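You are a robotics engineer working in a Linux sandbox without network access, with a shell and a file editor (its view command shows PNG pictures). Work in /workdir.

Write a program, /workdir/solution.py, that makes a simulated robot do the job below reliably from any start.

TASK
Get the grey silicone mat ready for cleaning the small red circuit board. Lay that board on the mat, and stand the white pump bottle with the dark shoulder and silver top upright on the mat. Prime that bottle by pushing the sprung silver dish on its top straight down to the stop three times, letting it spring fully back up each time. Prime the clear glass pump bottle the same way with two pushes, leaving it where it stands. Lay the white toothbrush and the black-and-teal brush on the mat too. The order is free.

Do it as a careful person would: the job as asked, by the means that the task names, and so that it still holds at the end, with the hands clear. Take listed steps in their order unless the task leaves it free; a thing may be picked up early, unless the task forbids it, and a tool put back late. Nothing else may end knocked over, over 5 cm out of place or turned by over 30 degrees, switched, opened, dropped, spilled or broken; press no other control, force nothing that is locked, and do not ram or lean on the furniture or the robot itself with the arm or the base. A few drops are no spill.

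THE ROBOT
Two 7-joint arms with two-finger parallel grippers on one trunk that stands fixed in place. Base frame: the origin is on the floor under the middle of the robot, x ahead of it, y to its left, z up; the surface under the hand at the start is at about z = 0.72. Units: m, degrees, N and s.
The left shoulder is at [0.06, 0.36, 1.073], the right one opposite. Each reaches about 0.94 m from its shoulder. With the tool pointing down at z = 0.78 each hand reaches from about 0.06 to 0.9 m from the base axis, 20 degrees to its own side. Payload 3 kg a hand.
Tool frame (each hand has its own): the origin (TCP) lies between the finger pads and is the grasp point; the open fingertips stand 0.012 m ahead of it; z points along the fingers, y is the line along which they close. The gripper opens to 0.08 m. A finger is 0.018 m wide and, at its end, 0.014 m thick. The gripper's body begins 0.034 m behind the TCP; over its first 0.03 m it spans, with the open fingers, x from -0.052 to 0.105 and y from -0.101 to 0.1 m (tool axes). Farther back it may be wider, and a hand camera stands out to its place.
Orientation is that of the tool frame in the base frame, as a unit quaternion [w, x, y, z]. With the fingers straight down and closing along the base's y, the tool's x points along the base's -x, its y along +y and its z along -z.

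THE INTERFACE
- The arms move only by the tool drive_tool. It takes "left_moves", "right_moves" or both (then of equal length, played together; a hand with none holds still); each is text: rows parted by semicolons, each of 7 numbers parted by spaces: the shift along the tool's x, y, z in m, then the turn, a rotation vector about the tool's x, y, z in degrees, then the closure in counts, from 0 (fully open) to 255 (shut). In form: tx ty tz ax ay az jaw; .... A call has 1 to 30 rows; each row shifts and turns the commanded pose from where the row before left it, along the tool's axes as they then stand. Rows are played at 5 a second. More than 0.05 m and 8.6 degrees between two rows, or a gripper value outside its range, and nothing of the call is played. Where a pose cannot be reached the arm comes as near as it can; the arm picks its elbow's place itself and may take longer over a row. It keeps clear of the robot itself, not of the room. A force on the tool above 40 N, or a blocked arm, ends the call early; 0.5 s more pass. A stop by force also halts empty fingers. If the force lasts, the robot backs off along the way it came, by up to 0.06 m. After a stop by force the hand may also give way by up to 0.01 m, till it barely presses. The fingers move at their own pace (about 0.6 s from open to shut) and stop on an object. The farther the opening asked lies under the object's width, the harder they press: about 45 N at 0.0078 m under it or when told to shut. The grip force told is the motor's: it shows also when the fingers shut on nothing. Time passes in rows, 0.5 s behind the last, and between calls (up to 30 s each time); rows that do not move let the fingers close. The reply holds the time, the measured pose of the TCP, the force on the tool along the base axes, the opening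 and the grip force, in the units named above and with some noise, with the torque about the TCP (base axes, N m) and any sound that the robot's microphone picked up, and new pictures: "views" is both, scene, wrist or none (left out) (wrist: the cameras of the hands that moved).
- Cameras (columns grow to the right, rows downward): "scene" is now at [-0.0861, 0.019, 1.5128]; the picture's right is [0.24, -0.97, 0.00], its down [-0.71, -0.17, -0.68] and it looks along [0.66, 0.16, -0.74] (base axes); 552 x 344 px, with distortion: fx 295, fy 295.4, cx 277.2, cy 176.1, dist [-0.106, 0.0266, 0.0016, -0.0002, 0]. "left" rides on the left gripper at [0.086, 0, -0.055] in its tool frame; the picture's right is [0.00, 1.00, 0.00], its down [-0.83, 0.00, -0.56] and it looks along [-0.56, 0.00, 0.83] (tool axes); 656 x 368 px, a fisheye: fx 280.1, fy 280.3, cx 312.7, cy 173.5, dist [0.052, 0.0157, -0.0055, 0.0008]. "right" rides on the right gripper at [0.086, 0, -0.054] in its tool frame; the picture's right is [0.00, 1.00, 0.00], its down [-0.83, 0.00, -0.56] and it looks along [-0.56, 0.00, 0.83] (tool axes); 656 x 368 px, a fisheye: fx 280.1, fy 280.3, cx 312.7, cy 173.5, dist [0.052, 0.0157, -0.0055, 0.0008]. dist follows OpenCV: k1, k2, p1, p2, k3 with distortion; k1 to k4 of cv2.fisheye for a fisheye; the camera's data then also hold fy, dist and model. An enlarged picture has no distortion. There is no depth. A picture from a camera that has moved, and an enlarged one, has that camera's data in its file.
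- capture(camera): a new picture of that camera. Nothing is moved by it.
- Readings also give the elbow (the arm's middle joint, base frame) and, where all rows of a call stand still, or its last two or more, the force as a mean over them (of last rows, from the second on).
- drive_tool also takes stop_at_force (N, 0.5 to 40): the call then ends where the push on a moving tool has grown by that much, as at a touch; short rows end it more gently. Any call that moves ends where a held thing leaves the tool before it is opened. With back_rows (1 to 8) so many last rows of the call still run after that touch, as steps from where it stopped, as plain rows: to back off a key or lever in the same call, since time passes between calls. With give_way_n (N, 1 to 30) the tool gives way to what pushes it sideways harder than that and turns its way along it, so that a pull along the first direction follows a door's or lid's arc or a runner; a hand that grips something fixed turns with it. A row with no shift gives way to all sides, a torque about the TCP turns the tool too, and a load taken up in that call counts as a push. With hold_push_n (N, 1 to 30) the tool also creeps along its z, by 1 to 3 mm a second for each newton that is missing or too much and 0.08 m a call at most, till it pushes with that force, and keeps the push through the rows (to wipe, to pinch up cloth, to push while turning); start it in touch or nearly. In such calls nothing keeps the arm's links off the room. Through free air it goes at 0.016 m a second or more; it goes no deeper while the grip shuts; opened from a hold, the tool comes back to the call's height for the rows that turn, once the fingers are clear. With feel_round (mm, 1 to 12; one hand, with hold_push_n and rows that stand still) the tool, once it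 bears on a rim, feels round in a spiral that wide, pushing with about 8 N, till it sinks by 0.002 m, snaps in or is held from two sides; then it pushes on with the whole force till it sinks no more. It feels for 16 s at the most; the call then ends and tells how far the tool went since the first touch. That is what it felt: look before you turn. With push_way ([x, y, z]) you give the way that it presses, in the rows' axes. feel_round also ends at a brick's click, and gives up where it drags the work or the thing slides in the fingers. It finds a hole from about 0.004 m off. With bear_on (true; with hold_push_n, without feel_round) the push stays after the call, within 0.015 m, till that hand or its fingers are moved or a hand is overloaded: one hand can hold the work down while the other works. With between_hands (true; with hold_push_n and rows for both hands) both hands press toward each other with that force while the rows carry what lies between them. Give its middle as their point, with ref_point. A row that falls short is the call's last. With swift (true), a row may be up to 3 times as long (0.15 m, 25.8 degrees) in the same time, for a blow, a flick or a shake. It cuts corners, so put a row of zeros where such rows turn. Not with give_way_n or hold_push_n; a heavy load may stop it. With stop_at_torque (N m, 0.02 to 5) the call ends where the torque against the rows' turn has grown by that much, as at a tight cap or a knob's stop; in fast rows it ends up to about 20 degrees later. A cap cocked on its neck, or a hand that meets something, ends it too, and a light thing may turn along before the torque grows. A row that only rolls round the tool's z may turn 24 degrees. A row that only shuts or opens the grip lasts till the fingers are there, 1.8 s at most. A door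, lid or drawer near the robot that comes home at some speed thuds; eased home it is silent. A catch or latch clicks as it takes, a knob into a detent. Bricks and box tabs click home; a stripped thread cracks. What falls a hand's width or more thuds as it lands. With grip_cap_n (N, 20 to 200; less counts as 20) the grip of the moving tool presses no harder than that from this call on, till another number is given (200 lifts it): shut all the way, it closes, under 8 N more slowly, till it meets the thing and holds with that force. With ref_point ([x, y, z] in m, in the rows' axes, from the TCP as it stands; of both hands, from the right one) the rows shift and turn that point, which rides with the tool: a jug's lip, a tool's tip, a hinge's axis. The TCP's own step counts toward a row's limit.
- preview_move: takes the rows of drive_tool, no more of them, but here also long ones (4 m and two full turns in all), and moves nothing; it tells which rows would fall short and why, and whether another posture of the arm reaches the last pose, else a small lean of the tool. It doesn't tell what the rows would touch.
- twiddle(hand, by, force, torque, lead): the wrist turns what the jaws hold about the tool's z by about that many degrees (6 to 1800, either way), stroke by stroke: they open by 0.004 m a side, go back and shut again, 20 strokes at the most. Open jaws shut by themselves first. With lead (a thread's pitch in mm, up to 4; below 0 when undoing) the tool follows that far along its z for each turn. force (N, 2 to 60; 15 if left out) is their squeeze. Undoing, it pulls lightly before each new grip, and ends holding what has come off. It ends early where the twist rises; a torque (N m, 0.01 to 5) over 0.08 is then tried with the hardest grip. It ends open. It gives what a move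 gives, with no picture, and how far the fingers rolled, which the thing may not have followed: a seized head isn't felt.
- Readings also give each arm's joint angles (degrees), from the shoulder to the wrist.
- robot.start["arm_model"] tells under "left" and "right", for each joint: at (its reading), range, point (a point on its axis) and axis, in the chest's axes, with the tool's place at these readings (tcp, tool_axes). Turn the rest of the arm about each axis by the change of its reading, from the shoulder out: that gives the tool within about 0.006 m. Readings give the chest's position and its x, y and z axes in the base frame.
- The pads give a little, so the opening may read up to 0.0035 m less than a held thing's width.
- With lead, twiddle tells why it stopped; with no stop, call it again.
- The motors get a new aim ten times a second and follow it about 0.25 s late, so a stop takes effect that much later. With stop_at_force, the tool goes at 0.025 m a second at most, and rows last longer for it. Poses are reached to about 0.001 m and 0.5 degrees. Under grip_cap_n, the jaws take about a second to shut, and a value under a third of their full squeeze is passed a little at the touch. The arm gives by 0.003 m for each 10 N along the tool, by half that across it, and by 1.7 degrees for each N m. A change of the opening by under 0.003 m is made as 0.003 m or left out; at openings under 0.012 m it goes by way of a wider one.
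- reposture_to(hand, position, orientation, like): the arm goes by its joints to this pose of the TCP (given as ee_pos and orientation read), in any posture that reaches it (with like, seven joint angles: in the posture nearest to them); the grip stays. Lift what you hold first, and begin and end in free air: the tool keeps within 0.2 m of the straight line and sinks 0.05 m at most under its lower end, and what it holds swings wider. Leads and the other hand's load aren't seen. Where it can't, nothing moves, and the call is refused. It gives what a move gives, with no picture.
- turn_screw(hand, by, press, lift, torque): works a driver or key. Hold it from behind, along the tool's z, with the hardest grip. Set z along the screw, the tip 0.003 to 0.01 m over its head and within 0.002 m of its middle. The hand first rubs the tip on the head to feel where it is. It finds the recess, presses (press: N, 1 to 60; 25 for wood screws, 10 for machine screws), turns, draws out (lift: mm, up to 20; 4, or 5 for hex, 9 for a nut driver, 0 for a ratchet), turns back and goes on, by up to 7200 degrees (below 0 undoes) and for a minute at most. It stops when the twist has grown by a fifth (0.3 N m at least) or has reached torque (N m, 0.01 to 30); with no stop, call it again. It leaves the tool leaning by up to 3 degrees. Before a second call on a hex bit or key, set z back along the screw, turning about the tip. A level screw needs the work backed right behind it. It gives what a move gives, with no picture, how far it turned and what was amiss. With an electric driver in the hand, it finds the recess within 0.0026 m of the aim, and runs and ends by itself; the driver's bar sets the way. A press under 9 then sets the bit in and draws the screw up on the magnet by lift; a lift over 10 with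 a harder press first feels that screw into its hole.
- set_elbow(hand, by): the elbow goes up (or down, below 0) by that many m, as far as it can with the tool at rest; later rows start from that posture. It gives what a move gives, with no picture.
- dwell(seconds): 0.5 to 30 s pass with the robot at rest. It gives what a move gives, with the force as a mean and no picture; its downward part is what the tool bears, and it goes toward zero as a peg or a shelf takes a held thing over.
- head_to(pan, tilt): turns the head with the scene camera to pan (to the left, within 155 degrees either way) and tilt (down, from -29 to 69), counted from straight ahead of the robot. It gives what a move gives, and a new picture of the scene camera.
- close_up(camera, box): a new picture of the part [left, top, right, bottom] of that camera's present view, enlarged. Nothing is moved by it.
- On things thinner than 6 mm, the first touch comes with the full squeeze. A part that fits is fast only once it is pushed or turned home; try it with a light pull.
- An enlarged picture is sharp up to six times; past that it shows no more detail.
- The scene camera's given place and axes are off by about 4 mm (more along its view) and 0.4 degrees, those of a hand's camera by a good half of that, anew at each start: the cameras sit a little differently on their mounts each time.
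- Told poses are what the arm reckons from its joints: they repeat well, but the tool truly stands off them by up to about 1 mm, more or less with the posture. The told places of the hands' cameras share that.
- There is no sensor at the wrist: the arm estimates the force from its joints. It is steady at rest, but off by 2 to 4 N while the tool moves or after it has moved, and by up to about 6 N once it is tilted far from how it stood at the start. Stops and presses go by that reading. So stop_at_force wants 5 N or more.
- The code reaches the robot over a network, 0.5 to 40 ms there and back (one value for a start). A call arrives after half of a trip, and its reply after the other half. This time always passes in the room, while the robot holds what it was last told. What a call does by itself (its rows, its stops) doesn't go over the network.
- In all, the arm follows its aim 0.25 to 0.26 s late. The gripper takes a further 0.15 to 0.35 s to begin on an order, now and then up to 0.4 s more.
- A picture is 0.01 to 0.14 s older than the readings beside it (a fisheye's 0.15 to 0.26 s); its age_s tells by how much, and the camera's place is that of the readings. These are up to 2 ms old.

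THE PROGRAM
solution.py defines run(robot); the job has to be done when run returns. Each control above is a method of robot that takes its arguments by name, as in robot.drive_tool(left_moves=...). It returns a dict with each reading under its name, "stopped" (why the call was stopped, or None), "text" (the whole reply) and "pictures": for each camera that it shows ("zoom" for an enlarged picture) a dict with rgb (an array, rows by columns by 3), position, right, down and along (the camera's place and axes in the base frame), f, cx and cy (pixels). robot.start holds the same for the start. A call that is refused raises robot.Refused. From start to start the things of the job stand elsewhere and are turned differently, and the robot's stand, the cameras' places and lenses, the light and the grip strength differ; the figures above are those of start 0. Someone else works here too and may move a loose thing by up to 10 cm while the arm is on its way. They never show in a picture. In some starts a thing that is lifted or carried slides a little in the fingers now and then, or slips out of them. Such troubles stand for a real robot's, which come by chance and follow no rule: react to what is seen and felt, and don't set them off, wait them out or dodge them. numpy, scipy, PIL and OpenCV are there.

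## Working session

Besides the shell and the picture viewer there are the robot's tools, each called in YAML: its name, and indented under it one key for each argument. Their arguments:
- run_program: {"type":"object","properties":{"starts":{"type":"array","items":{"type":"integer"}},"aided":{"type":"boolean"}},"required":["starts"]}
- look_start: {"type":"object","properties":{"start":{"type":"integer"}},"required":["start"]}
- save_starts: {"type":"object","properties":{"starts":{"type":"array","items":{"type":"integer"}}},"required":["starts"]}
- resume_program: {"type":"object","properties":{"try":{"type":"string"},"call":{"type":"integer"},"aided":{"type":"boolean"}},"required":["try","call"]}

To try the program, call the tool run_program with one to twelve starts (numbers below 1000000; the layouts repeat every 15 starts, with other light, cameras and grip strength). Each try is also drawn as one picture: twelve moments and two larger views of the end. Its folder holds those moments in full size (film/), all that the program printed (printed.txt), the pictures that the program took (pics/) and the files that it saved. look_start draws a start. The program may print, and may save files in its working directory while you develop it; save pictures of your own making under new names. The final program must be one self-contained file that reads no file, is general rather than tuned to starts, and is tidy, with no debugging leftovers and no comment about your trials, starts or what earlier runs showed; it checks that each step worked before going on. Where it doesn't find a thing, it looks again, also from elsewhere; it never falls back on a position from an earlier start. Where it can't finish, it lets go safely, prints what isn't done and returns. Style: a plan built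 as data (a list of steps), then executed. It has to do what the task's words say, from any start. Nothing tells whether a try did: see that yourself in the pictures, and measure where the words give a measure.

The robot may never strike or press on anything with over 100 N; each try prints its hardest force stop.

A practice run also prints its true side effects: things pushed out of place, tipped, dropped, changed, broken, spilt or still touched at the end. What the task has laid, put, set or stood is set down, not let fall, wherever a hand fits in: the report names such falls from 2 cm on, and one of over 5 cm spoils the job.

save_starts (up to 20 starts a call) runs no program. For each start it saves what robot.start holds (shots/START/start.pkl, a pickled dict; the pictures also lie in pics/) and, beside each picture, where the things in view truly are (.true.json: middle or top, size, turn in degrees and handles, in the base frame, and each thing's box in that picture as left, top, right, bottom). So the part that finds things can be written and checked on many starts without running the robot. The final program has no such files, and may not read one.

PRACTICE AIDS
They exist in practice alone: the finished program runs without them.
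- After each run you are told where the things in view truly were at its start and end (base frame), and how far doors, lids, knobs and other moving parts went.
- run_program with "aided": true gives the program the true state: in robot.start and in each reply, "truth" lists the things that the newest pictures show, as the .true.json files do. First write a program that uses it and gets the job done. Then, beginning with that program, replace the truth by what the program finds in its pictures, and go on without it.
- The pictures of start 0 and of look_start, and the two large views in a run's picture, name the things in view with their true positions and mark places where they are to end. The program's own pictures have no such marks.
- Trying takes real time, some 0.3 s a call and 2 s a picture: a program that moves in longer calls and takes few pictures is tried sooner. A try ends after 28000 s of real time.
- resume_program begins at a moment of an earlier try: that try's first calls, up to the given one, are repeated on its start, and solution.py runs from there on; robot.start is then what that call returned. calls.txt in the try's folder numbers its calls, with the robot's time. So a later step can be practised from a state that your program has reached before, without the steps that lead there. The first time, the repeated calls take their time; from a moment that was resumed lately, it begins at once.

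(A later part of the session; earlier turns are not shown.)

View /tmp/m_scene.png

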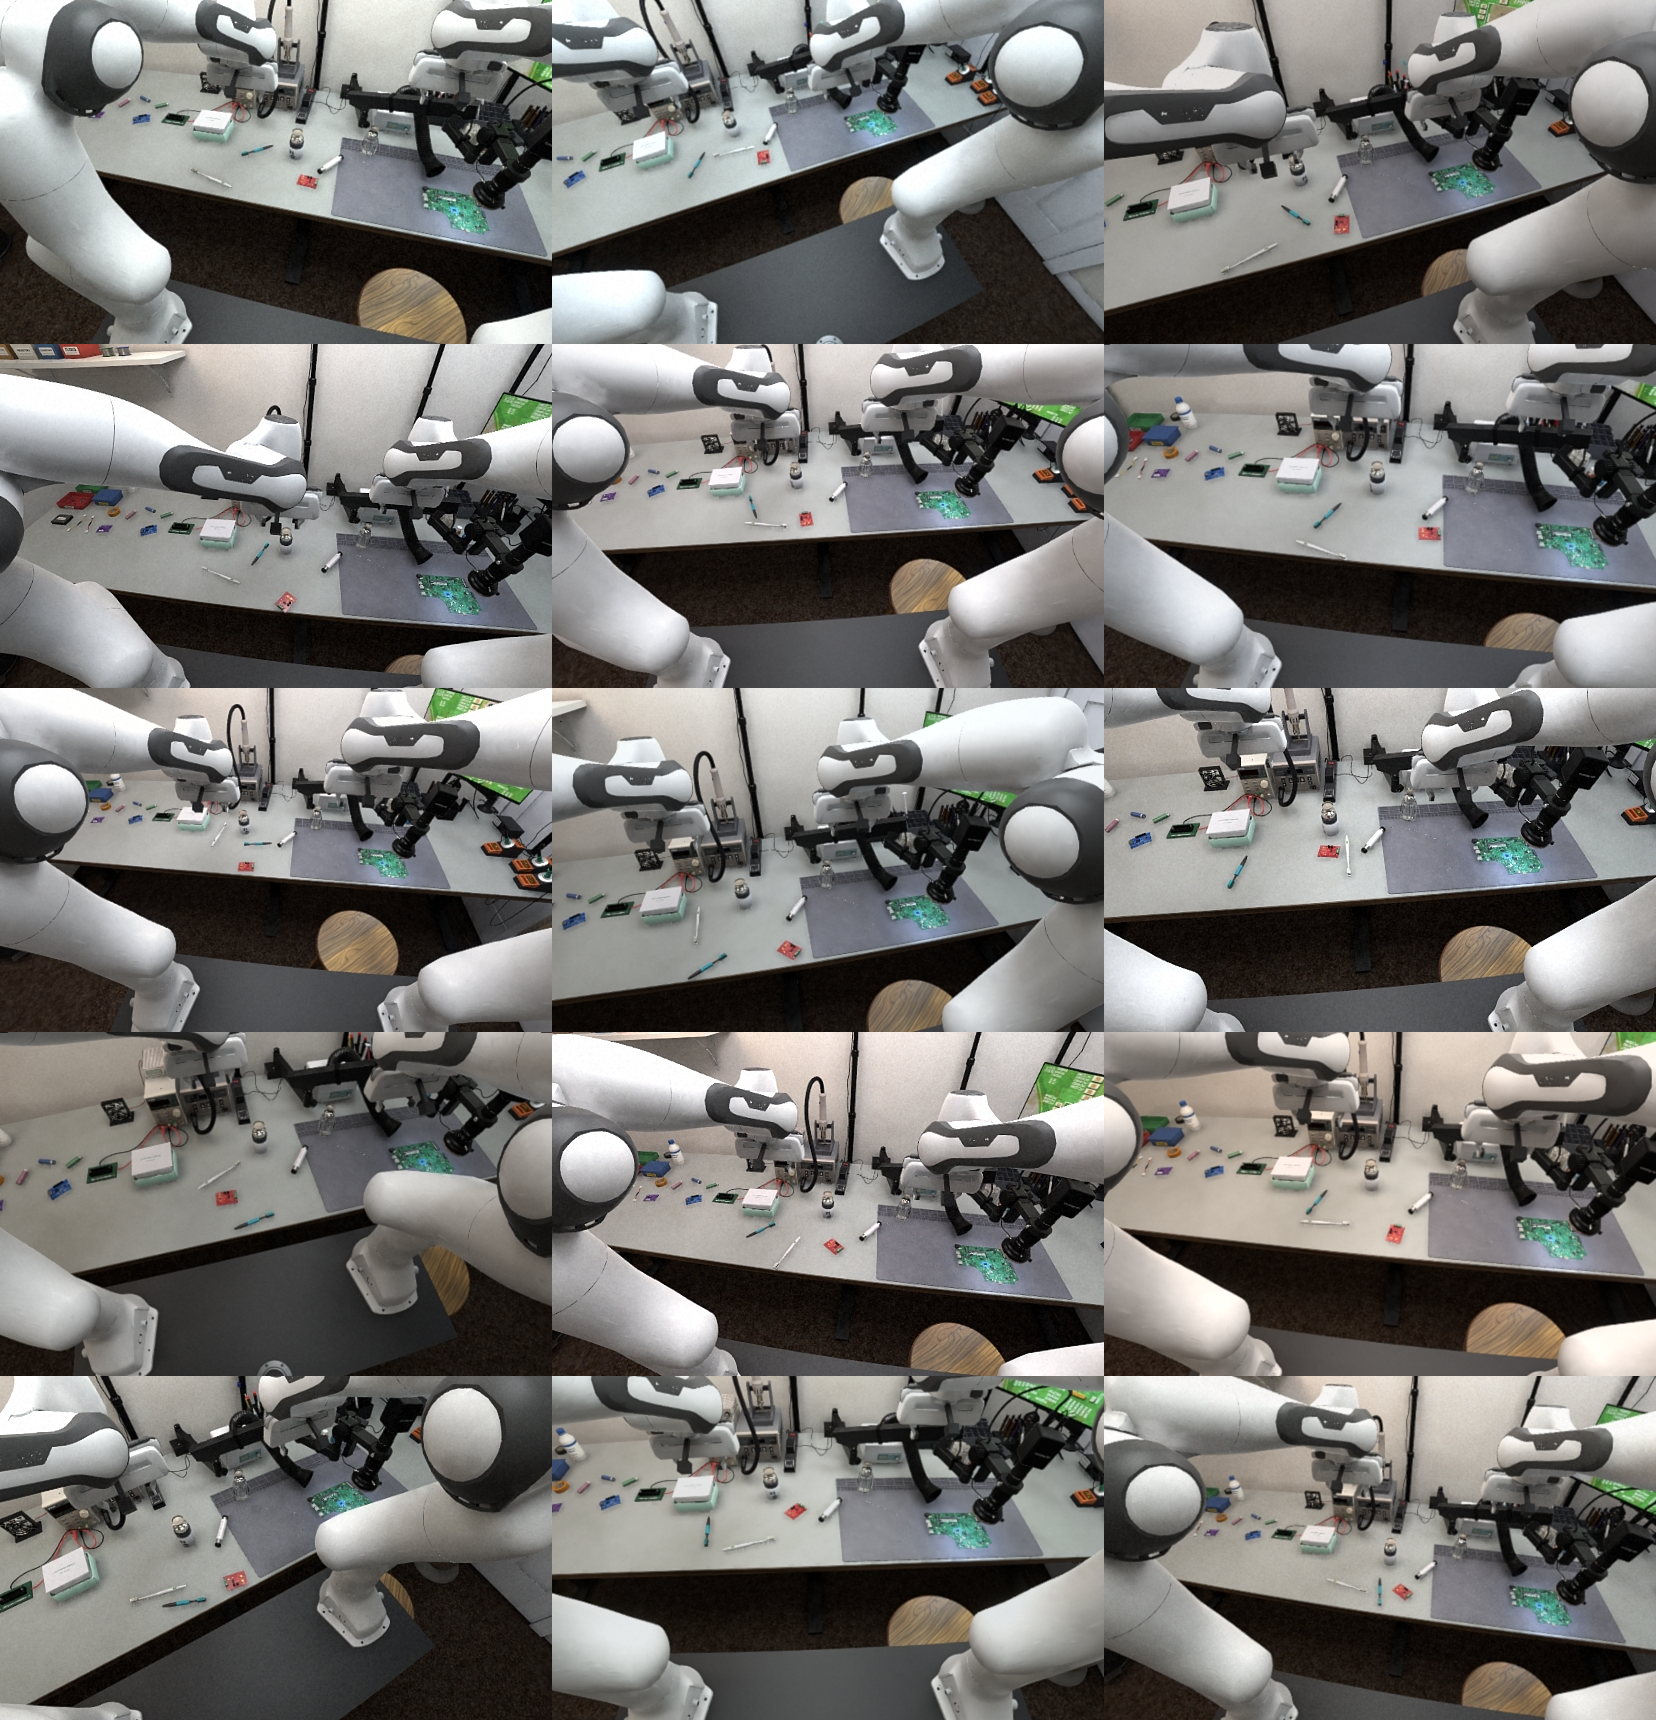

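View /tmp/m_left.png

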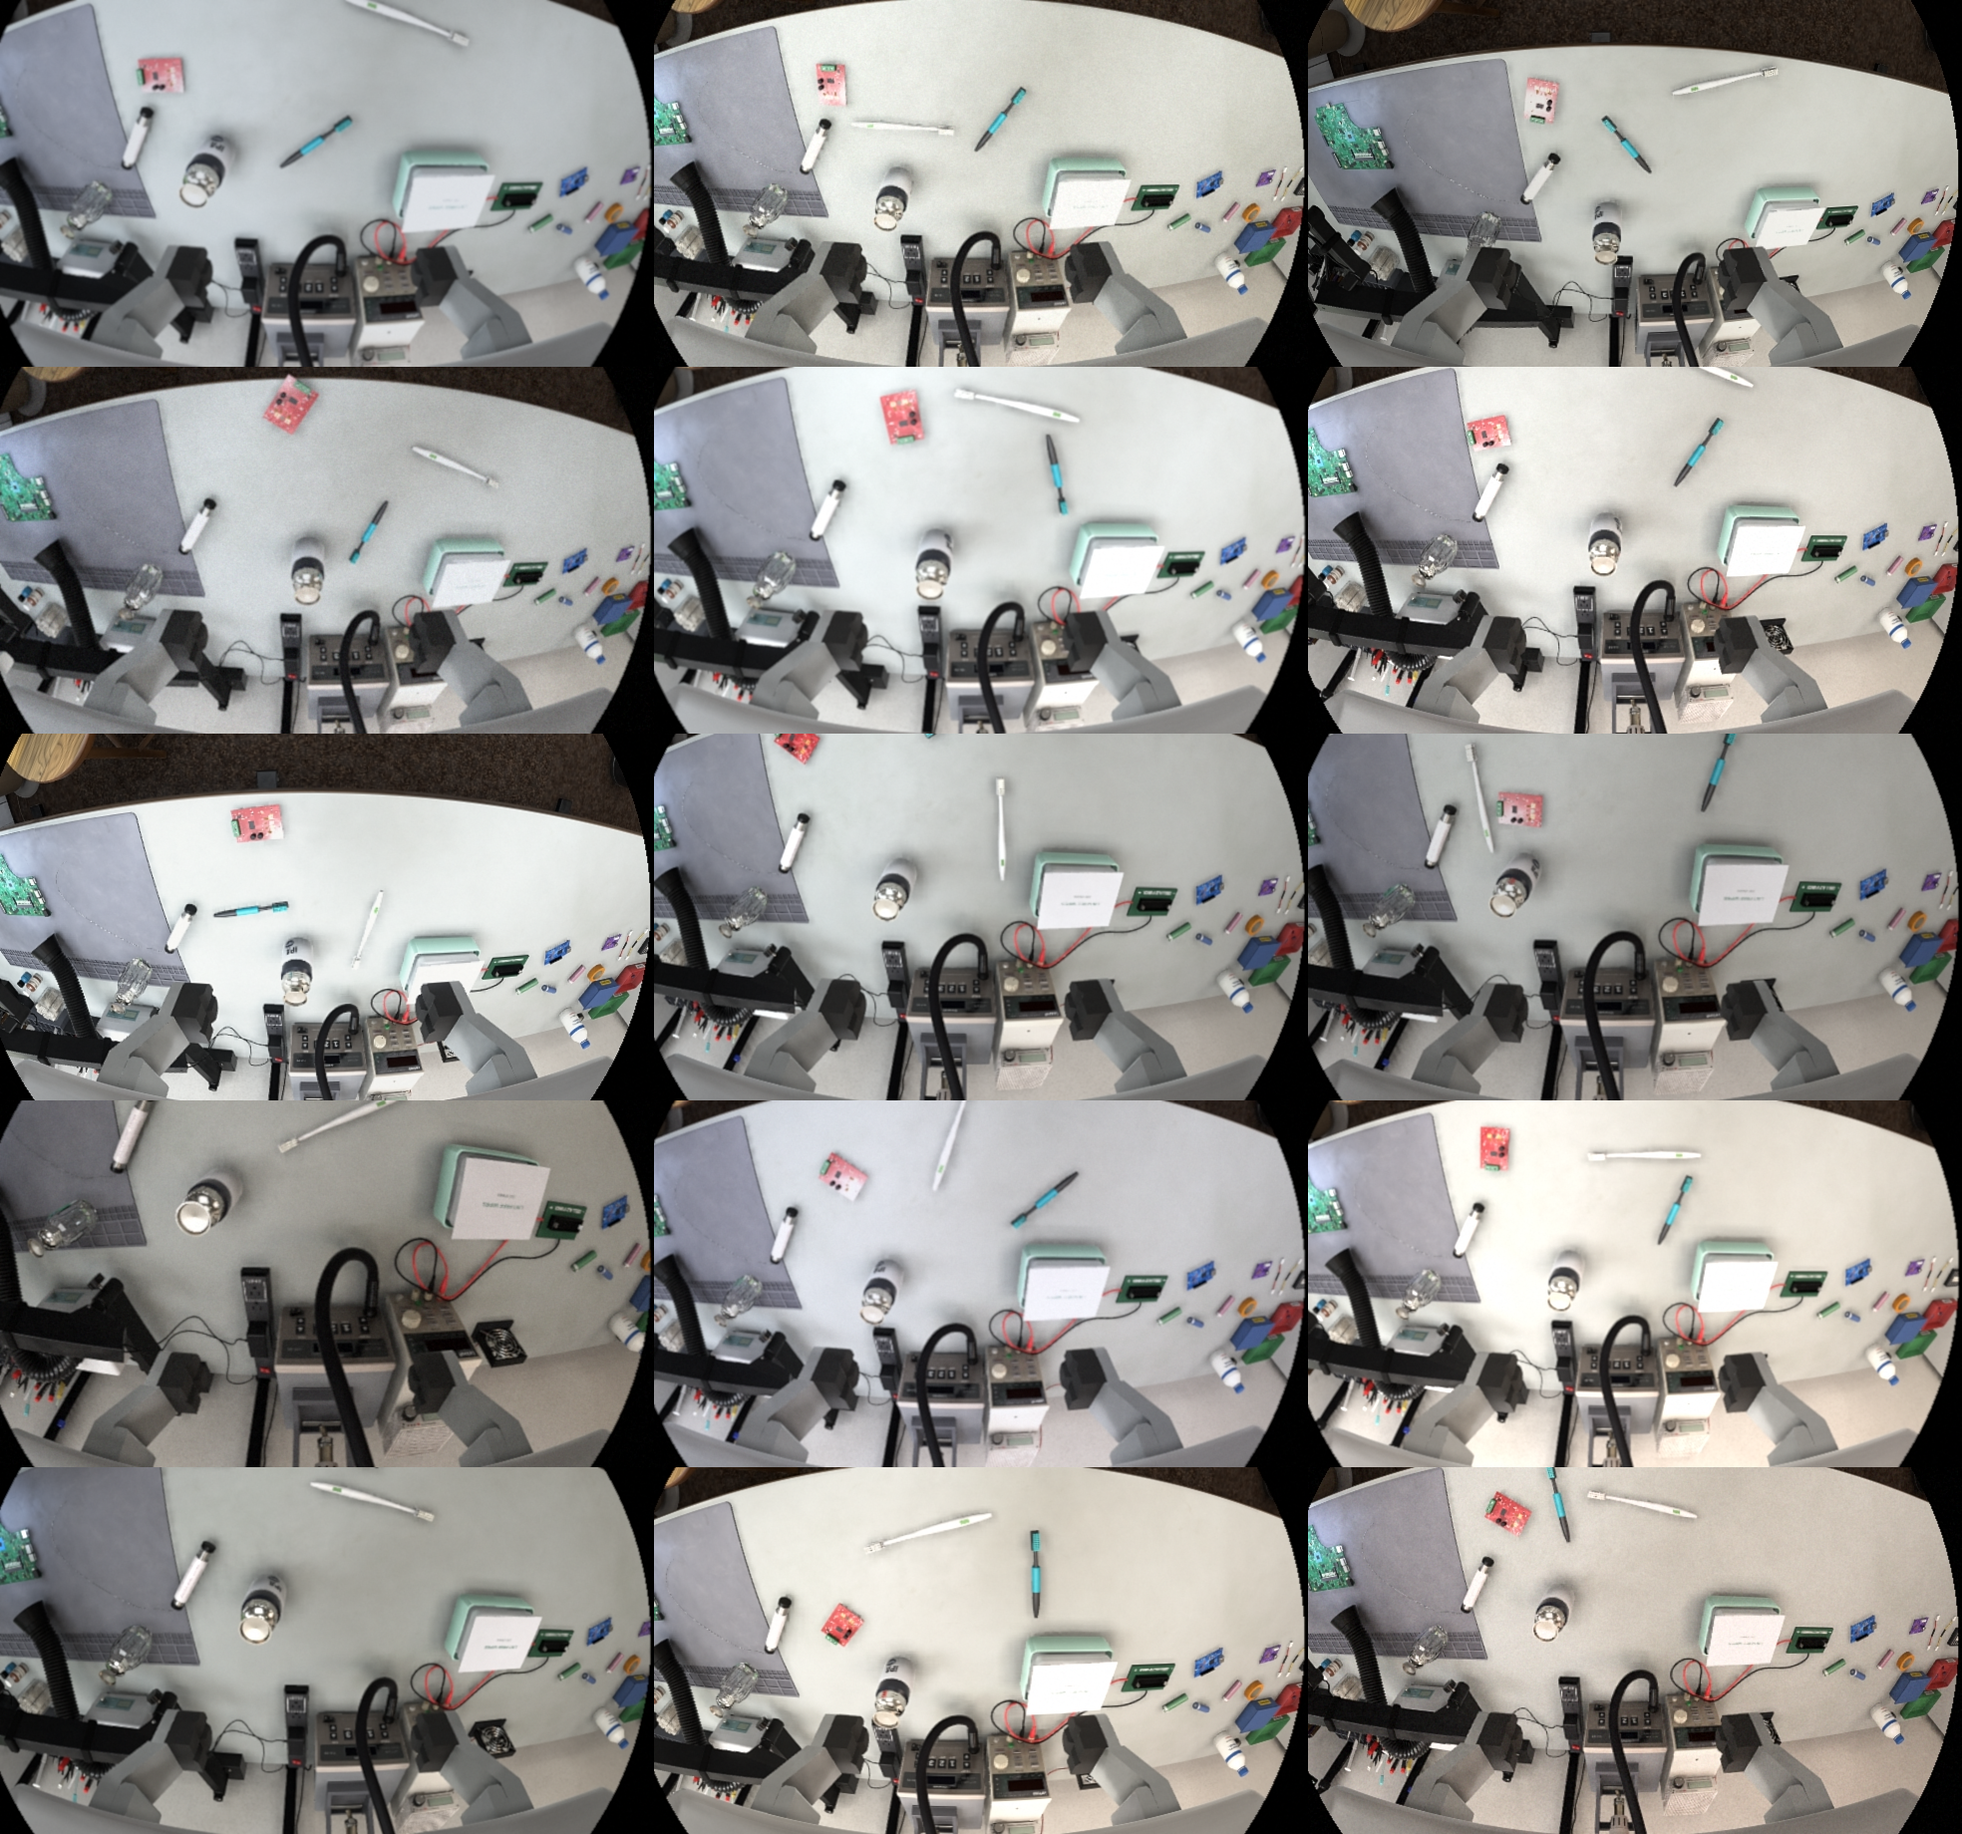

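View /tmp/m_right.png

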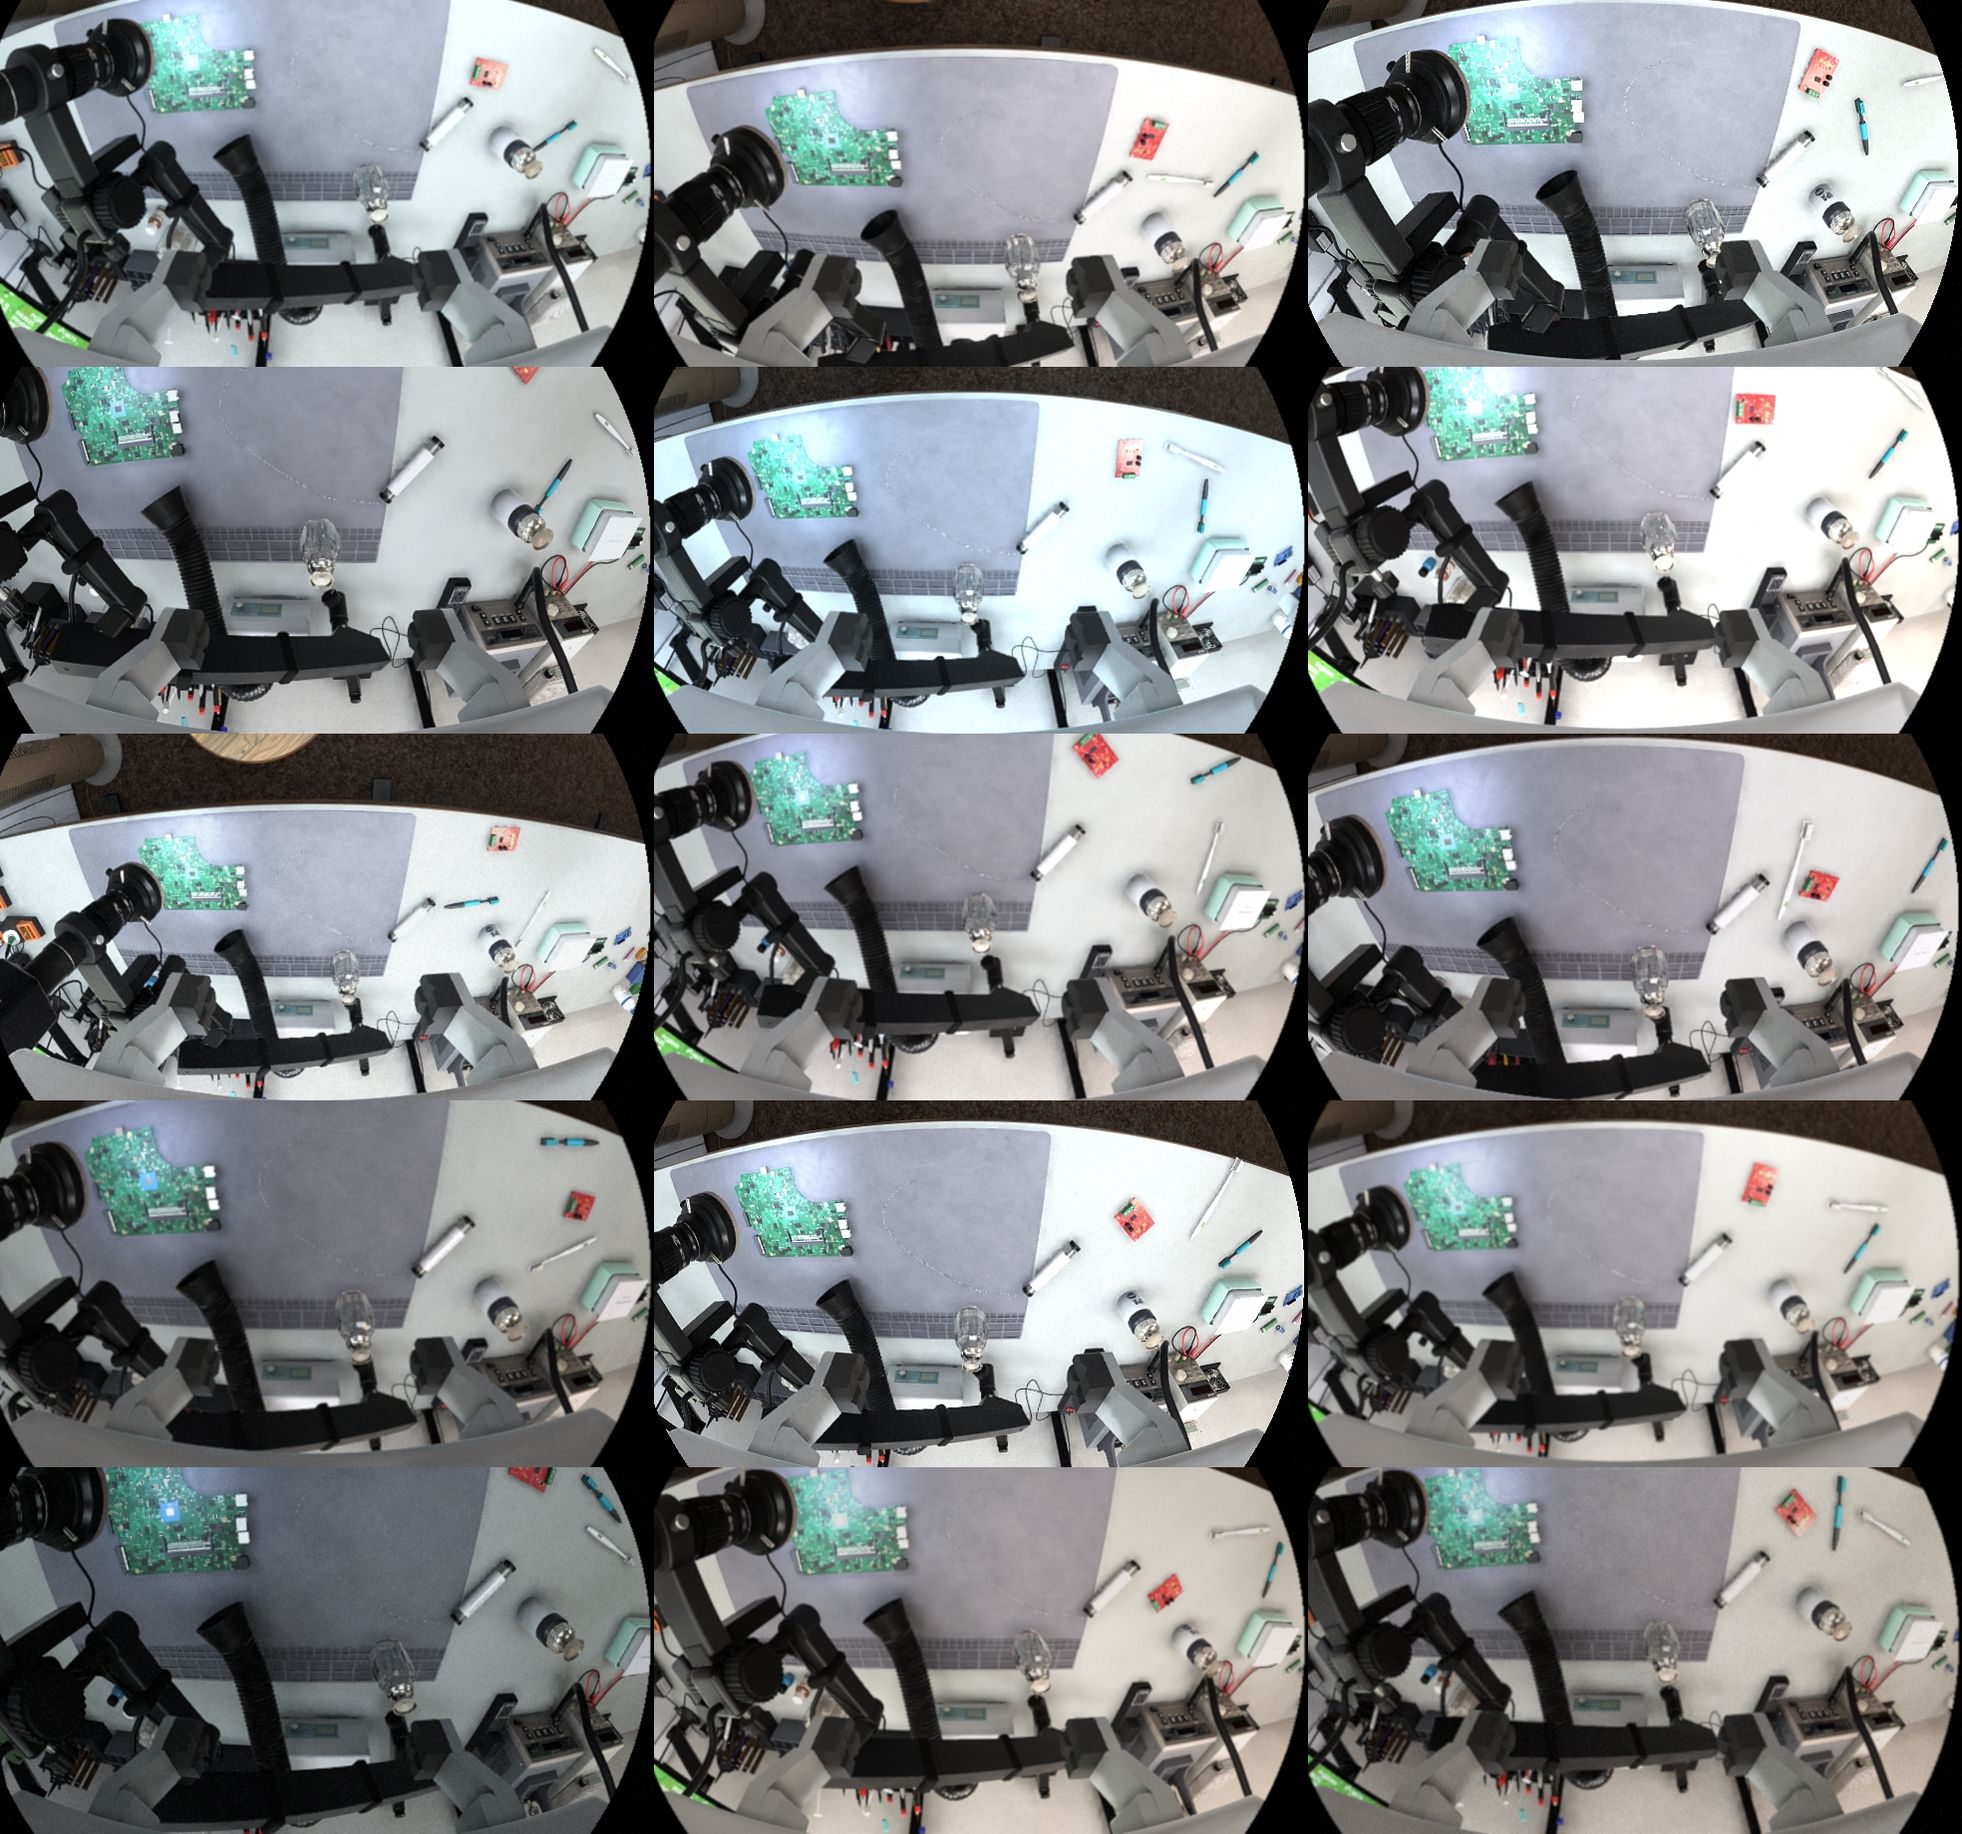

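```bash
mkdir -p /workdir/dev && cd /workdir && cat > dev/base.py <<'EOF'
import numpy as np, cv2, pickle
from scipy.spatial.transform import Rotation as Rot

def quat_to_R(q): return Rot.from_quat([q[1],q[2],q[3],q[0]]).as_matrix()
def R_to_quat(R):
    q=Rot.from_matrix(R).as_quat(); return [float(q[3]),float(q[0]),float(q[1]),float(q[2])]
DOWN=np.diag([-1.,1.,-1.])
def tool_R(yaw=0.,pitch=0.):
    # pitch>0: fingers point forward (away from camera side)
    return Rot.from_euler('z',yaw,degrees=True).as_matrix()@Rot.from_euler('y',-pitch,degrees=True).as_matrix()@DOWN
class Rig:
    def __init__(s,robot):
        s.r=robot; s.last=dict(robot.start); s.jaw={'left':0,'right':0}; s.n=0
    def take(s,rep):
        s.last.update({k:v for k,v in rep.items()}); return rep
    def pose(s,h): return np.array(s.last[h+'_ee_pos'],float),quat_to_R(s.last[h+'_orientation'])
    def rows(s,h,p,R,step=0.04,turn=8.,jaw=None):
        p0,R0=s.pose(h); p=np.array(p,float)
        rv=Rot.from_matrix(R0.T@R).as_rotvec()
        n=int(max(1,np.ceil(np.linalg.norm(p-p0)/step),np.ceil(np.degrees(np.linalg.norm(rv))/turn)))
        out=[];Rc=R0
        for i in range(n):
            d=Rc.T@((p-p0)/n); a=np.degrees(rv/n)
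            out.append('%.5f %.5f %.5f %.3f %.3f %.3f %d'%(*d,*a,s.jaw[h]))
            Rc=Rc@Rot.from_rotvec(rv/n).as_matrix()
        return out
    def move(s,h,p,R=None,step=0.04,**kw):
        if R is None: R=s.pose(h)[1]
        rows=s.rows(h,p,R,step)
        for i in range(0,len(rows),30):
            rep=s.take(s.r.drive_tool(**{h+'_moves':';'.join(rows[i:i+30])},**kw))
            if rep['stopped']: break
        p1,R1=s.pose(h)
        print('move',h,np.round(p,4),'err',np.round(p1-p,4),round(np.degrees(Rot.from_matrix(R1.T@R).magnitude()),2),'F',rep[h+'_contact_force'],'J',rep[h+'_joint angles'],rep['stopped'],'t',rep['time_s'])
        return rep
    def grip(s,h,jaw,**kw):
        s.jaw[h]=jaw
        rep=s.take(s.r.drive_tool(**{h+'_moves':'0 0 0 0 0 0 %d'%jaw},**kw))
        print('grip',h,jaw,rep[h+'_grip_width'],rep[h+'_grasp_force'],rep[h+'_contact_force'],rep['stopped'],'t',rep['time_s'])
        return rep
    def save(s,name,pic):
        pickle.dump(pic,open(name+'.pkl','wb'))
def project(pic,P):
    P=np.asarray(P,float); d=P-np.array(pic['position'])
    x=d@np.array(pic['right']);y=d@np.array(pic['down']);z=d@np.array(pic['along'])
    k=pic.get('dist'); m=pic.get('model')
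    if m=='fisheye':
        r=np.hypot(x,y)+1e-12; t=np.arctan2(r,z); t2=t*t
        td=t*(1+t2*(k[0]+t2*(k[1]+t2*(k[2]+t2*k[3])))); u=x/r*td; v=y/r*td
    else:
        u=x/z;v=y/z
        if k is not None and m=='radial':
            r2=u*u+v*v; g=1+r2*(k[0]+r2*(k[1]+r2*k[4]))
            u,v=u*g+2*k[2]*u*v+k[3]*(r2+2*u*u), v*g+k[2]*(r2+2*v*v)+2*k[3]*u*v
    return np.stack([pic['cx']+pic['f']*u,pic['cy']+pic.get('fy',pic['f'])*v],-1)
def zoom_at(g,cam,P,half):
    pic=g.r.capture(camera=cam)['pictures'][cam]
    u,v=project(pic,P)
    rep=g.r.close_up(camera=cam,box=[int(u-half*1.5),int(v-half),int(u+half*1.5),int(v+half)])
    return rep
def truth(rep): return {t['name']:t for t in rep['truth']}
EOF
cat dev/base.py > solution.py; cat >> solution.py <<'EOF'
def run(robot):
    g=Rig(robot)
    print(type(robot.start['truth']))
    T=truth(robot.start)
    for t in T.values(): print(t)
    rep=robot.capture(camera='left'); print(rep['text']); print(rep.keys())
    pic=rep['pictures']['left']
    for n,half in [('charger board',30),('alcohol pump bottle',50),('detail brush',40)]:
        u,v=project(pic,T[n]['centre'])
        rep=robot.close_up(camera='left',box=[int(u-half*1.5),int(v-half),int(u+half*1.5),int(v+half)])
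        print(rep['text']); print({k:(v.shape if k=='rgb' else v) for k,v in rep['pictures']['zoom'].items()})
    rep=robot.close_up(camera='left',box=[0,0,656,368]); print(rep['text']); print({k:(v.shape if k=='rgb' else v) for k,v in rep['pictures']['zoom'].items()})
    rep=robot.close_up(camera='left',box=[200,50,400,250]); print(rep['text']); print({k:(v.shape if k=='rgb' else v) for k,v in rep['pictures']['zoom'].items()})
    rep=robot.close_up(camera='scene',box=[340,90,420,170]); print(rep['text'])
    rep=robot.preview_move(left_moves='-0.4 0 0 0 0 0 0'); print(rep)
    rep=robot.preview_move(left_moves='0.1 0 0 0 0 0 0'); print(rep)
    # side view of the glass dispenser with the right hand
    rep=g.move('right',[0.5,-0.2,1.05],tool_R(0,0)); print(rep['text'])
    g.move('right',[0.62,-0.135,0.86],tool_R(0,30),views='wrist')
    zoom_at(g,'right',[0.835,-0.135,0.8],80)
    zoom_at(g,'right',[0.835,-0.135,0.83],35)
    g.move('right',[0.55,-0.135,0.95],tool_R(0,30),views='both')
    g.move('right',[0.45,-0.25,1.05],tool_R(0,0),views='wrist')
    # side view of the white bottle, board and brushes
    g.move('left',[0.62,0.141,0.84],tool_R(0,30),views='wrist')
    zoom_at(g,'left',[0.749,0.141,0.79],90)
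    g.move('left',[0.56,0.072,0.80],tool_R(0,20),views='wrist')
    zoom_at(g,'left',[0.622,0.072,0.728],60)
    g.move('left',[0.49,0.415,0.80],tool_R(0,20),views='wrist')
    zoom_at(g,'left',[0.552,0.415,0.728],110)
    g.move('left',[0.68,0.25,0.80],tool_R(38,20),views='wrist')
    zoom_at(g,'left',[0.738,0.293,0.728],100)
    g.grip('left',255,views='wrist')
    g.move('left',[0.55,0.25,0.95],tool_R(0,0),views='both')
EOF
```

```text
(no output)
```

run_program:
  starts: [0]
  aided: true

```text
start 0: the program ran to its end; ended at 19 s after 31 calls; force stops 0; side effects: none; picture: runs/002_start0/film.png
truly, at the start (base frame, m): charger board middle [0.622, 0.072, 0.728], turned 85.0 degrees; silicone work mat middle [0.701, -0.376, 0.722], turned -90.0 degrees; alcohol pump bottle middle [0.749, 0.141, 0.766], turned -47.0 degrees; pump bottle dish middle [0.749, 0.141, 0.835], slid to -0.0 (shut 0.0, open 0.006); glass dispenser dish middle [0.835, -0.135, 0.841], slid to -0.0 (shut 0.0, open 0.006); cleaning toothbrush middle [0.552, 0.415, 0.727], turned 76.0 degrees; detail brush middle [0.738, 0.293, 0.727], turned 128.0 degrees; video cable middle [0.661, -0.482, 1.161]; focus knob middle [0.688, -0.461, 0.993], turned to -0.3 degrees (shut -180.0, open 180.0); video microscope middle [0.571, -0.484, 1.011], slid to -0.0 (shut -0.02, open 0.02); microscope head arm middle [0.723, -0.436, 0.951], turned to -0.0 degrees (shut -35.0, open 35.0); camera power lead middle [0.609, -0.527, 1.089]; head lock knob middle [0.75, -0.467, 0.994], turned to 0.0 degrees (shut 0.0, open 180.0); ring light lead middle [0.641, -0.444, 0.902]; zoom ring middle [0.563, -0.479, 0.943], turned to 0.0 degrees (shut 0.0, open 120.0); pump bottle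 pump cap middle [0.749, 0.141, 0.811], turned -47.0 degrees
truly, at the end (base frame, m): charger board middle [0.622, 0.072, 0.728], turned 85.0 degrees; silicone work mat middle [0.701, -0.376, 0.722], turned -90.0 degrees; alcohol pump bottle middle [0.749, 0.141, 0.766], turned -47.0 degrees; pump bottle dish middle [0.749, 0.141, 0.835], slid to -0.0 (shut 0.0, open 0.006); glass dispenser dish middle [0.835, -0.135, 0.841], slid to -0.0 (shut 0.0, open 0.006); cleaning toothbrush middle [0.552, 0.415, 0.727], turned 76.0 degrees; detail brush middle [0.738, 0.293, 0.727], turned 128.0 degrees; pump bottle pump cap middle [0.749, 0.141, 0.811], turned -47.0 degrees; video microscope middle [0.571, -0.484, 1.011], slid to -0.0 (shut -0.02, open 0.02); zoom ring middle [0.563, -0.479, 0.943], turned to 0.0 degrees (shut 0.0, open 120.0); ring light lead middle [0.641, -0.444, 0.902]; camera power lead middle [0.609, -0.527, 1.089]; focus knob middle [0.688, -0.461, 0.993], turned to -0.3 degrees (shut -180.0, open 180.0); ring light knob middle [0.533, -0.509, 0.867], turned to 180.0 degrees (shut 0.0, open 270.0); video cable middle [0.661, -0.482, 1.161]; microscope head arm middle [0.723, -0.436, 0.951], turned to -0.0 degrees (shut -35.0, open 35.0)
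truly, parts that move: pump bottle dish slides from 0 (shut) to 6 (open) mm: -0 at the start, -0 to -0 on the way, -0 at the end; glass dispenser dish slides from 0 (shut) to 6 (open) mm: -0 at the start, -0 to -0 on the way, -0 at the end; focus knob turns from -180 (shut) to 180 (open) degrees: -0.3 at the start, -0.3 to -0.3 on the way, -0.3 at the end; video microscope slides from -20 (shut) to 20 (open) mm: -0 at the start, -0 to -0 on the way, -0 at the end; microscope head arm turns from -35 (shut) to 35 (open) degrees: -0 at the start, -0 to -0 on the way, -0 at the end; head lock knob turns from 0 (shut) to 180 (open) degrees: 0 at the start, 0 to 0 on the way, 0 at the end; zoom ring turns from 0 (shut) to 120 (open) degrees: 0 at the start, 0 to 0 on the way, 0 at the end; ring light knob turns from 0 (shut) to 270 (open) degrees: 180 at the start, 180 to 180 on the way, 180 at the end
 'centre': [0.563, -0.479, 0.943], 'handles': [[0.562, -0.48, 0.95]], 'moves': 'turns', 'axis': [-0.07, -0.11, 0.99], 'pivot': [0.567, -0.472, 0.873], 'now': 0.0, 'shut_open': [0.0, 120.0]}, {'name': 'pump bottle pump cap', 'centre': [0.749, 0.141, 0.811], 'size': [0.046, 0.046, 0.021], 'yaw': -47.0, 'tilt': 0, 'foot_top_z': [0.8, 0.821]}], 'pictures': {}}
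move right [ 0.5  -0.2   1.05] err [-0.0003  0.0002 -0.0002] 0.11 F [-0.6, 0.9, 0.1] J [10.6, -12.4, 9.1, 135.6, 2.3, 56.5, 18.2] None t 1.9
time_s: 1.9
left_ee_pos: [0.6235, 0.2893, 1.0424]
left_orientation: [0.0, 0.0, 1.0, 0.0]
left_contact_force: [-2.1, 1.5, 1.2]
left_ft_torque: [-0.16, -0.17, -0.02]
left_grip_width: 0.08
left_grasp_force: 0.1
left_joint angles: [3.6, 5.0, 3.7, 116.6, -0.4, 58.4, 7.4]
left_elbow: [0.1688, 0.3481, 1.3811]
right_ee_pos: [0.4997, -0.1998, 1.0498]
right_orientation: [0.001, 0.0, 1.0, 0.0]
right_contact_force: [-0.6, 0.9, 0.1]
right_ft_torque: [0.01, -0.09, 0.02]
right_grip_width: 0.08
right_grasp_force: 0.0
right_joint angles: [10.6, -12.4, 9.1, 135.6, 2.3, 56.5, 18.2]
right_elbow: [0.0689, -0.345, 1.3989]
right joints allow a turn about the tool's z of: [100.0, -230.0]
chest position: [-0.0, 0.0001, 1.0729]
chest axes: [[1.0, 0.0, 0.0001], [0.0, 1.0, 0.0], [-0.0001, 0.0, 1.0]]
head pan, tilt: [13.7, 47.4]
move right [ 0.62  -0.135  0.86 ] err [ 0.0001 -0.001   0.0001] 0.23 F [0.5, 1.6, 0.8] J [29.6, 25.1, -13.4, 125.5, -65.8, 4.0, 83.7] None t 3.6
move right [ 0.55  -0.135  0.95 ] err [-0.0002  0.0007 -0.0008] 0.3 F [1.8, 1.2, 0.8] J [29.0, 3.8, -8.0, 141.2, -56.3, 11.6, 74.2] None t 5.0
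move right [ 0.45 -0.25  1.05] err [-0.0005  0.0012  0.0015] 0.36 F [0.1, 1.5, 0.7] J [32.5, -24.6, -15.8, 146.1, -7.7, 57.7, 22.4] None t 6.7
move left [0.62  0.141 0.84 ] err [-0.0002 -0.0003  0.0005] 0.26 F [-2.3, 3.3, 1.6] J [47.1, 30.7, -31.0, 128.4, -46.5, -5.3, 71.0] None t 8.6
move left [0.56  0.072 0.8  ] err [ 0.0002 -0.0001 -0.0009] 0.35 F [-2.7, 1.5, 0.3] J [40.0, 30.2, -12.7, 128.4, -37.9, 6.1, 67.1] None t 9.8
move left [0.49  0.415 0.8  ] err [-0.0001 -0.0004 -0.0003] 0.24 F [-0.4, 0.3, 1.7] J [22.0, 27.5, -41.9, 150.2, -63.0, -25.5, 51.2] None t 12.3
move left [0.68 0.25 0.8 ] err [0.0004 0.0017 0.    ] 0.32 F [-1.8, 2.3, 0.6] J [17.0, 35.3, -7.4, 115.6, -34.1, 19.2, 81.0] None t 15.3
grip left 255 0.0 34.2 [-1.3, 0.7, 1.4] None t 17.7
move left [0.55 0.25 0.95] err [-0.0004 -0.0004  0.    ] 0.34 F [-1.6, 0.9, 0.0] J [-5.8, 2.2, 18.5, 135.7, -0.9, 42.0, 13.2] None t 19.4
```

```bash
cd /workdir/runs/002_start0; ls . pics film; cat calls.txt | cut -c1-200; cut -c1-600 printed.txt | sed -n 18,60p
```

```text
.:
calls.txt
film
film.png
pics
printed.txt
solution.py

film:
00_0s.png
01_0s.png
02_5s.png
03_5s.png
04_12s.png
05_12s.png
06_18s.png
07_18s.png
08_19s.png
09_19s.png
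10_19s.png
11_19s.png

pics:
000_left.json
000_left.png
000_right.json
000_right.png
000_scene.json
000_scene.png
001_left.json
001_left.png
002_zoom.json
002_zoom.png
003_zoom.json
003_zoom.png
004_zoom.json
004_zoom.png
005_zoom.json
005_zoom.png
006_zoom.json
006_zoom.png
007_zoom.json
007_zoom.png
011_right.json
011_right.png
012_right.json
012_right.png
013_zoom.json
013_zoom.png
014_right.json
014_right.png
015_zoom.json
015_zoom.png
016_right.json
016_right.png
016_scene.json
016_scene.png
017_right.json
017_right.png
018_left.json
018_left.png
019_left.json
019_left.png
020_zoom.json
020_zoom.png
021_left.json
021_left.png
022_left.json
022_left.png
023_zoom.json
023_zoom.png
024_left.json
024_left.png
026_left.json
026_left.png
027_zoom.json
027_zoom.png
028_left.json
028_left.png
029_left.json
029_left.png
030_zoom.json
030_zoom.png
031_left.json
031_left.png
033_left.json
033_left.png
033_scene.json
033_scene.png
1 0.1 s capture
2 0.1 s close_up
3 0.1 s close_up
4 0.2 s close_up
5 0.2 s close_up
6 0.3 s close_up
7 0.3 s close_up
8 0.4 s preview_move
9 0.4 s preview_move
10 1.9 s drive_tool
11 3.6 s drive_tool
12 3.7 s capture
13 3.7 s close_up
14 3.8 s capture
15 3.8 s close_up
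16 5.0 s drive_tool
17 6.7 s drive_tool
18 8.6 s drive_tool
19 8.7 s capture
20 8.7 s close_up
21 9.8 s drive_tool
22 9.9 s capture
23 9.9 s close_up
24 12.3 s drive_tool
25 12.3 s capture
26 12.4 s close_up
27 15.3 s drive_tool
28 15.3 s capture
29 15.4 s close_up
30 17.7 s drive_tool
31 19.4 s drive_tool
taken
dict_keys(['stopped', 'text', 'taken', 'truth', 'pictures'])
4.95 times; it has an f, cx and cy of its own
{'position': array([0.5373, 0.2906, 1.0974]), 'right': array([-7.e-04,  1.e+00, -6.e-04]), 'down': array([0.8272, 0.0009, 0.5618]), 'along': array([ 0.5618, -0.    , -0.8272]), 'f': 1385.2, 'cx': 1226.4, 'cy': 898.2, 'age_s': 0.203, 'rgb': (656, 656, 3)}
3.74 times; it has an f, cx and cy of its own
{'position': array([0.5372, 0.2906, 1.0974]), 'right': array([-7.e-04,  1.e+00, -6.e-04]), 'down': array([0.8272, 0.0009, 0.5618]), 'along': array([ 0.5618, -0.    , -0.8272]), 'f': 1048.8, 'cx': 759.8, 'cy': 364.9, 'age_s': 0.187, 'rgb': (656, 656, 3)}
5.31 times; it has an f, cx and cy of its own
{'position': array([0.5373, 0.2906, 1.0974]), 'right': array([-7.e-04,  1.e+00, -6.e-04]), 'down': array([0.8272, 0.0009, 0.5619]), 'along': array([ 0.5619, -0.    , -0.8272]), 'f': 1486.1, 'cx': 320.5, 'cy': 484.2, 'age_s': 0.193, 'rgb': (656, 656, 3)}
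0.55 times; it has an f, cx and cy of its own
{'position': array([0.5373, 0.2906, 1.0974]), 'right': array([-7.e-04,  1.e+00, -6.e-04]), 'down': array([0.8271, 0.0009, 0.5619]), 'along': array([ 5.619e-01, -1.000e-04, -8.271e-01]), 'f': 152.9, 'cx': 327.8, 'cy': 327.8, 'age_s': 0.21, 'rgb': (656, 656, 3)}
2.98 times; it has an f, cx and cy of its own
{'position': array([0.5373, 0.2906, 1.0974]), 'right': array([-7.e-04,  1.e+00, -6.e-04]), 'down': array([0.8271, 0.0009, 0.562 ]), 'along': array([ 5.620e-01, -1.000e-04, -8.271e-01]), 'f': 834.3, 'cx': 372.6, 'cy': 410.0, 'age_s': 0.193, 'rgb': (656, 656, 3)}
4.17 times; it has an f, cx and cy of its own
{'stopped': None, 'text': 'left hand would fall short: row 1 (row 1: the arm is stretched; short by 0.181 m and 0.0 degrees; no clear posture reaches the last pose from here)', 'left hand would fall short': 'row 1 (row 1: the arm is stretched; short by 0.181 m and 0.0 degrees; no clear posture reaches the last pose from here)', 'truth': [{'name': 'charger board', 'centre': [0.622, 0.072, 0.728], 'size': [0.07, 0.05, 0.016], 'yaw': 85.0, 'tilt': 0, 'foot_top_z': [0.72, 0.735]}, {'name': 'silicone work mat', 'centre': [0.701, -0.376, 0.722], 'size': [0.7, 0.408, 0.003], 'yaw': -90.0, 'tilt': 0, 
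{'stopped': None, 'text': 'every row is in reach', 'every row is in reach': '', 'truth': [{'name': 'charger board', 'centre': [0.622, 0.072, 0.728], 'size': [0.07, 0.05, 0.016], 'yaw': 85.0, 'tilt': 0, 'foot_top_z': [0.72, 0.735]}, {'name': 'silicone work mat', 'centre': [0.701, -0.376, 0.722], 'size': [0.7, 0.408, 0.003], 'yaw': -90.0, 'tilt': 0, 'foot_top_z': [0.72, 0.723]}, {'name': 'alcohol pump bottle', 'centre': [0.749, 0.141, 0.766], 'size': [0.057, 0.057, 0.093], 'yaw': -47.0, 'tilt': 0, 'foot_top_z': [0.72, 0.813]}, {'name': 'pump bottle dish', 'centre': [0.749, 0.141, 0.835], 'handle
move right [ 0.5  -0.2   1.05] err [-0.0003  0.0002 -0.0002] 0.11 F [-0.6, 0.9, 0.1] J [10.6, -12.4, 9.1, 135.6, 2.3, 56.5, 18.2] None t 1.9
time_s: 1.9
left_ee_pos: [0.6235, 0.2893, 1.0424]
left_orientation: [0.0, 0.0, 1.0, 0.0]
left_contact_force: [-2.1, 1.5, 1.2]
left_ft_torque: [-0.16, -0.17, -0.02]
left_grip_width: 0.08
left_grasp_force: 0.1
left_joint angles: [3.6, 5.0, 3.7, 116.6, -0.4, 58.4, 7.4]
left_elbow: [0.1688, 0.3481, 1.3811]
right_ee_pos: [0.4997, -0.1998, 1.0498]
right_orientation: [0.001, 0.0, 1.0, 0.0]
right_contact_force: [-0.6, 0.9, 0.1]
right_ft_torque: [0.01, -0.09, 0.02]
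right_grip_width: 0.08
right_grasp_force: 0.0
right_joint angles: [10.6, -12.4, 9.1, 135.6, 2.3, 56.5, 18.2]
right_elbow: [0.0689, -0.345, 1.3989]
right joints allow a turn about the tool's z of: [100.0, -230.0]
chest position: [-0.0, 0.0001, 1.0729]
chest axes: [[1.0, 0.0, 0.0001], [0.0, 1.0, 0.0], [-0.0001, 0.0, 1.0]]
head pan, tilt: [13.7, 47.4]
move right [ 0.62  -0.135  0.86 ] err [ 0.0001 -0.001   0.0001] 0.23 F [0.5, 1.6, 0.8] J [29.6, 25.1, -13.4, 125.5, -65.8, 4.0, 83.7] None t 3.6
move right [ 0.55  -0.135  0.95 ] err [-0.0002  0.0007 -0.0008] 0.3 F [1.8, 1.2, 0.8] J [29.0, 3.8, -8.0, 141.2, -56.3, 11.6, 74.2] None t 5.0
move right [ 0.45 -0.25  1.05] err [-0.0005  0.0012  0.0015] 0.36 F [0.1, 1.5, 0.7] J [32.5, -24.6, -15.8, 146.1, -7.7, 57.7, 22.4] None t 6.7
move left [0.62  0.141 0.84 ] err [-0.0002 -0.0003  0.0005] 0.26 F [-2.3, 3.3, 1.6] J [47.1, 30.7, -31.0, 128.4, -46.5, -5.3, 71.0] None t 8.6
move left [0.56  0.072 0.8  ] err [ 0.0002 -0.0001 -0.0009] 0.35 F [-2.7, 1.5, 0.3] J [40.0, 30.2, -12.7, 128.4, -37.9, 6.1, 67.1] None t 9.8
move left [0.49  0.415 0.8  ] err [-0.0001 -0.0004 -0.0003] 0.24 F [-0.4, 0.3, 1.7] J [22.0, 27.5, -41.9, 150.2, -63.0, -25.5, 51.2] None t 12.3
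```

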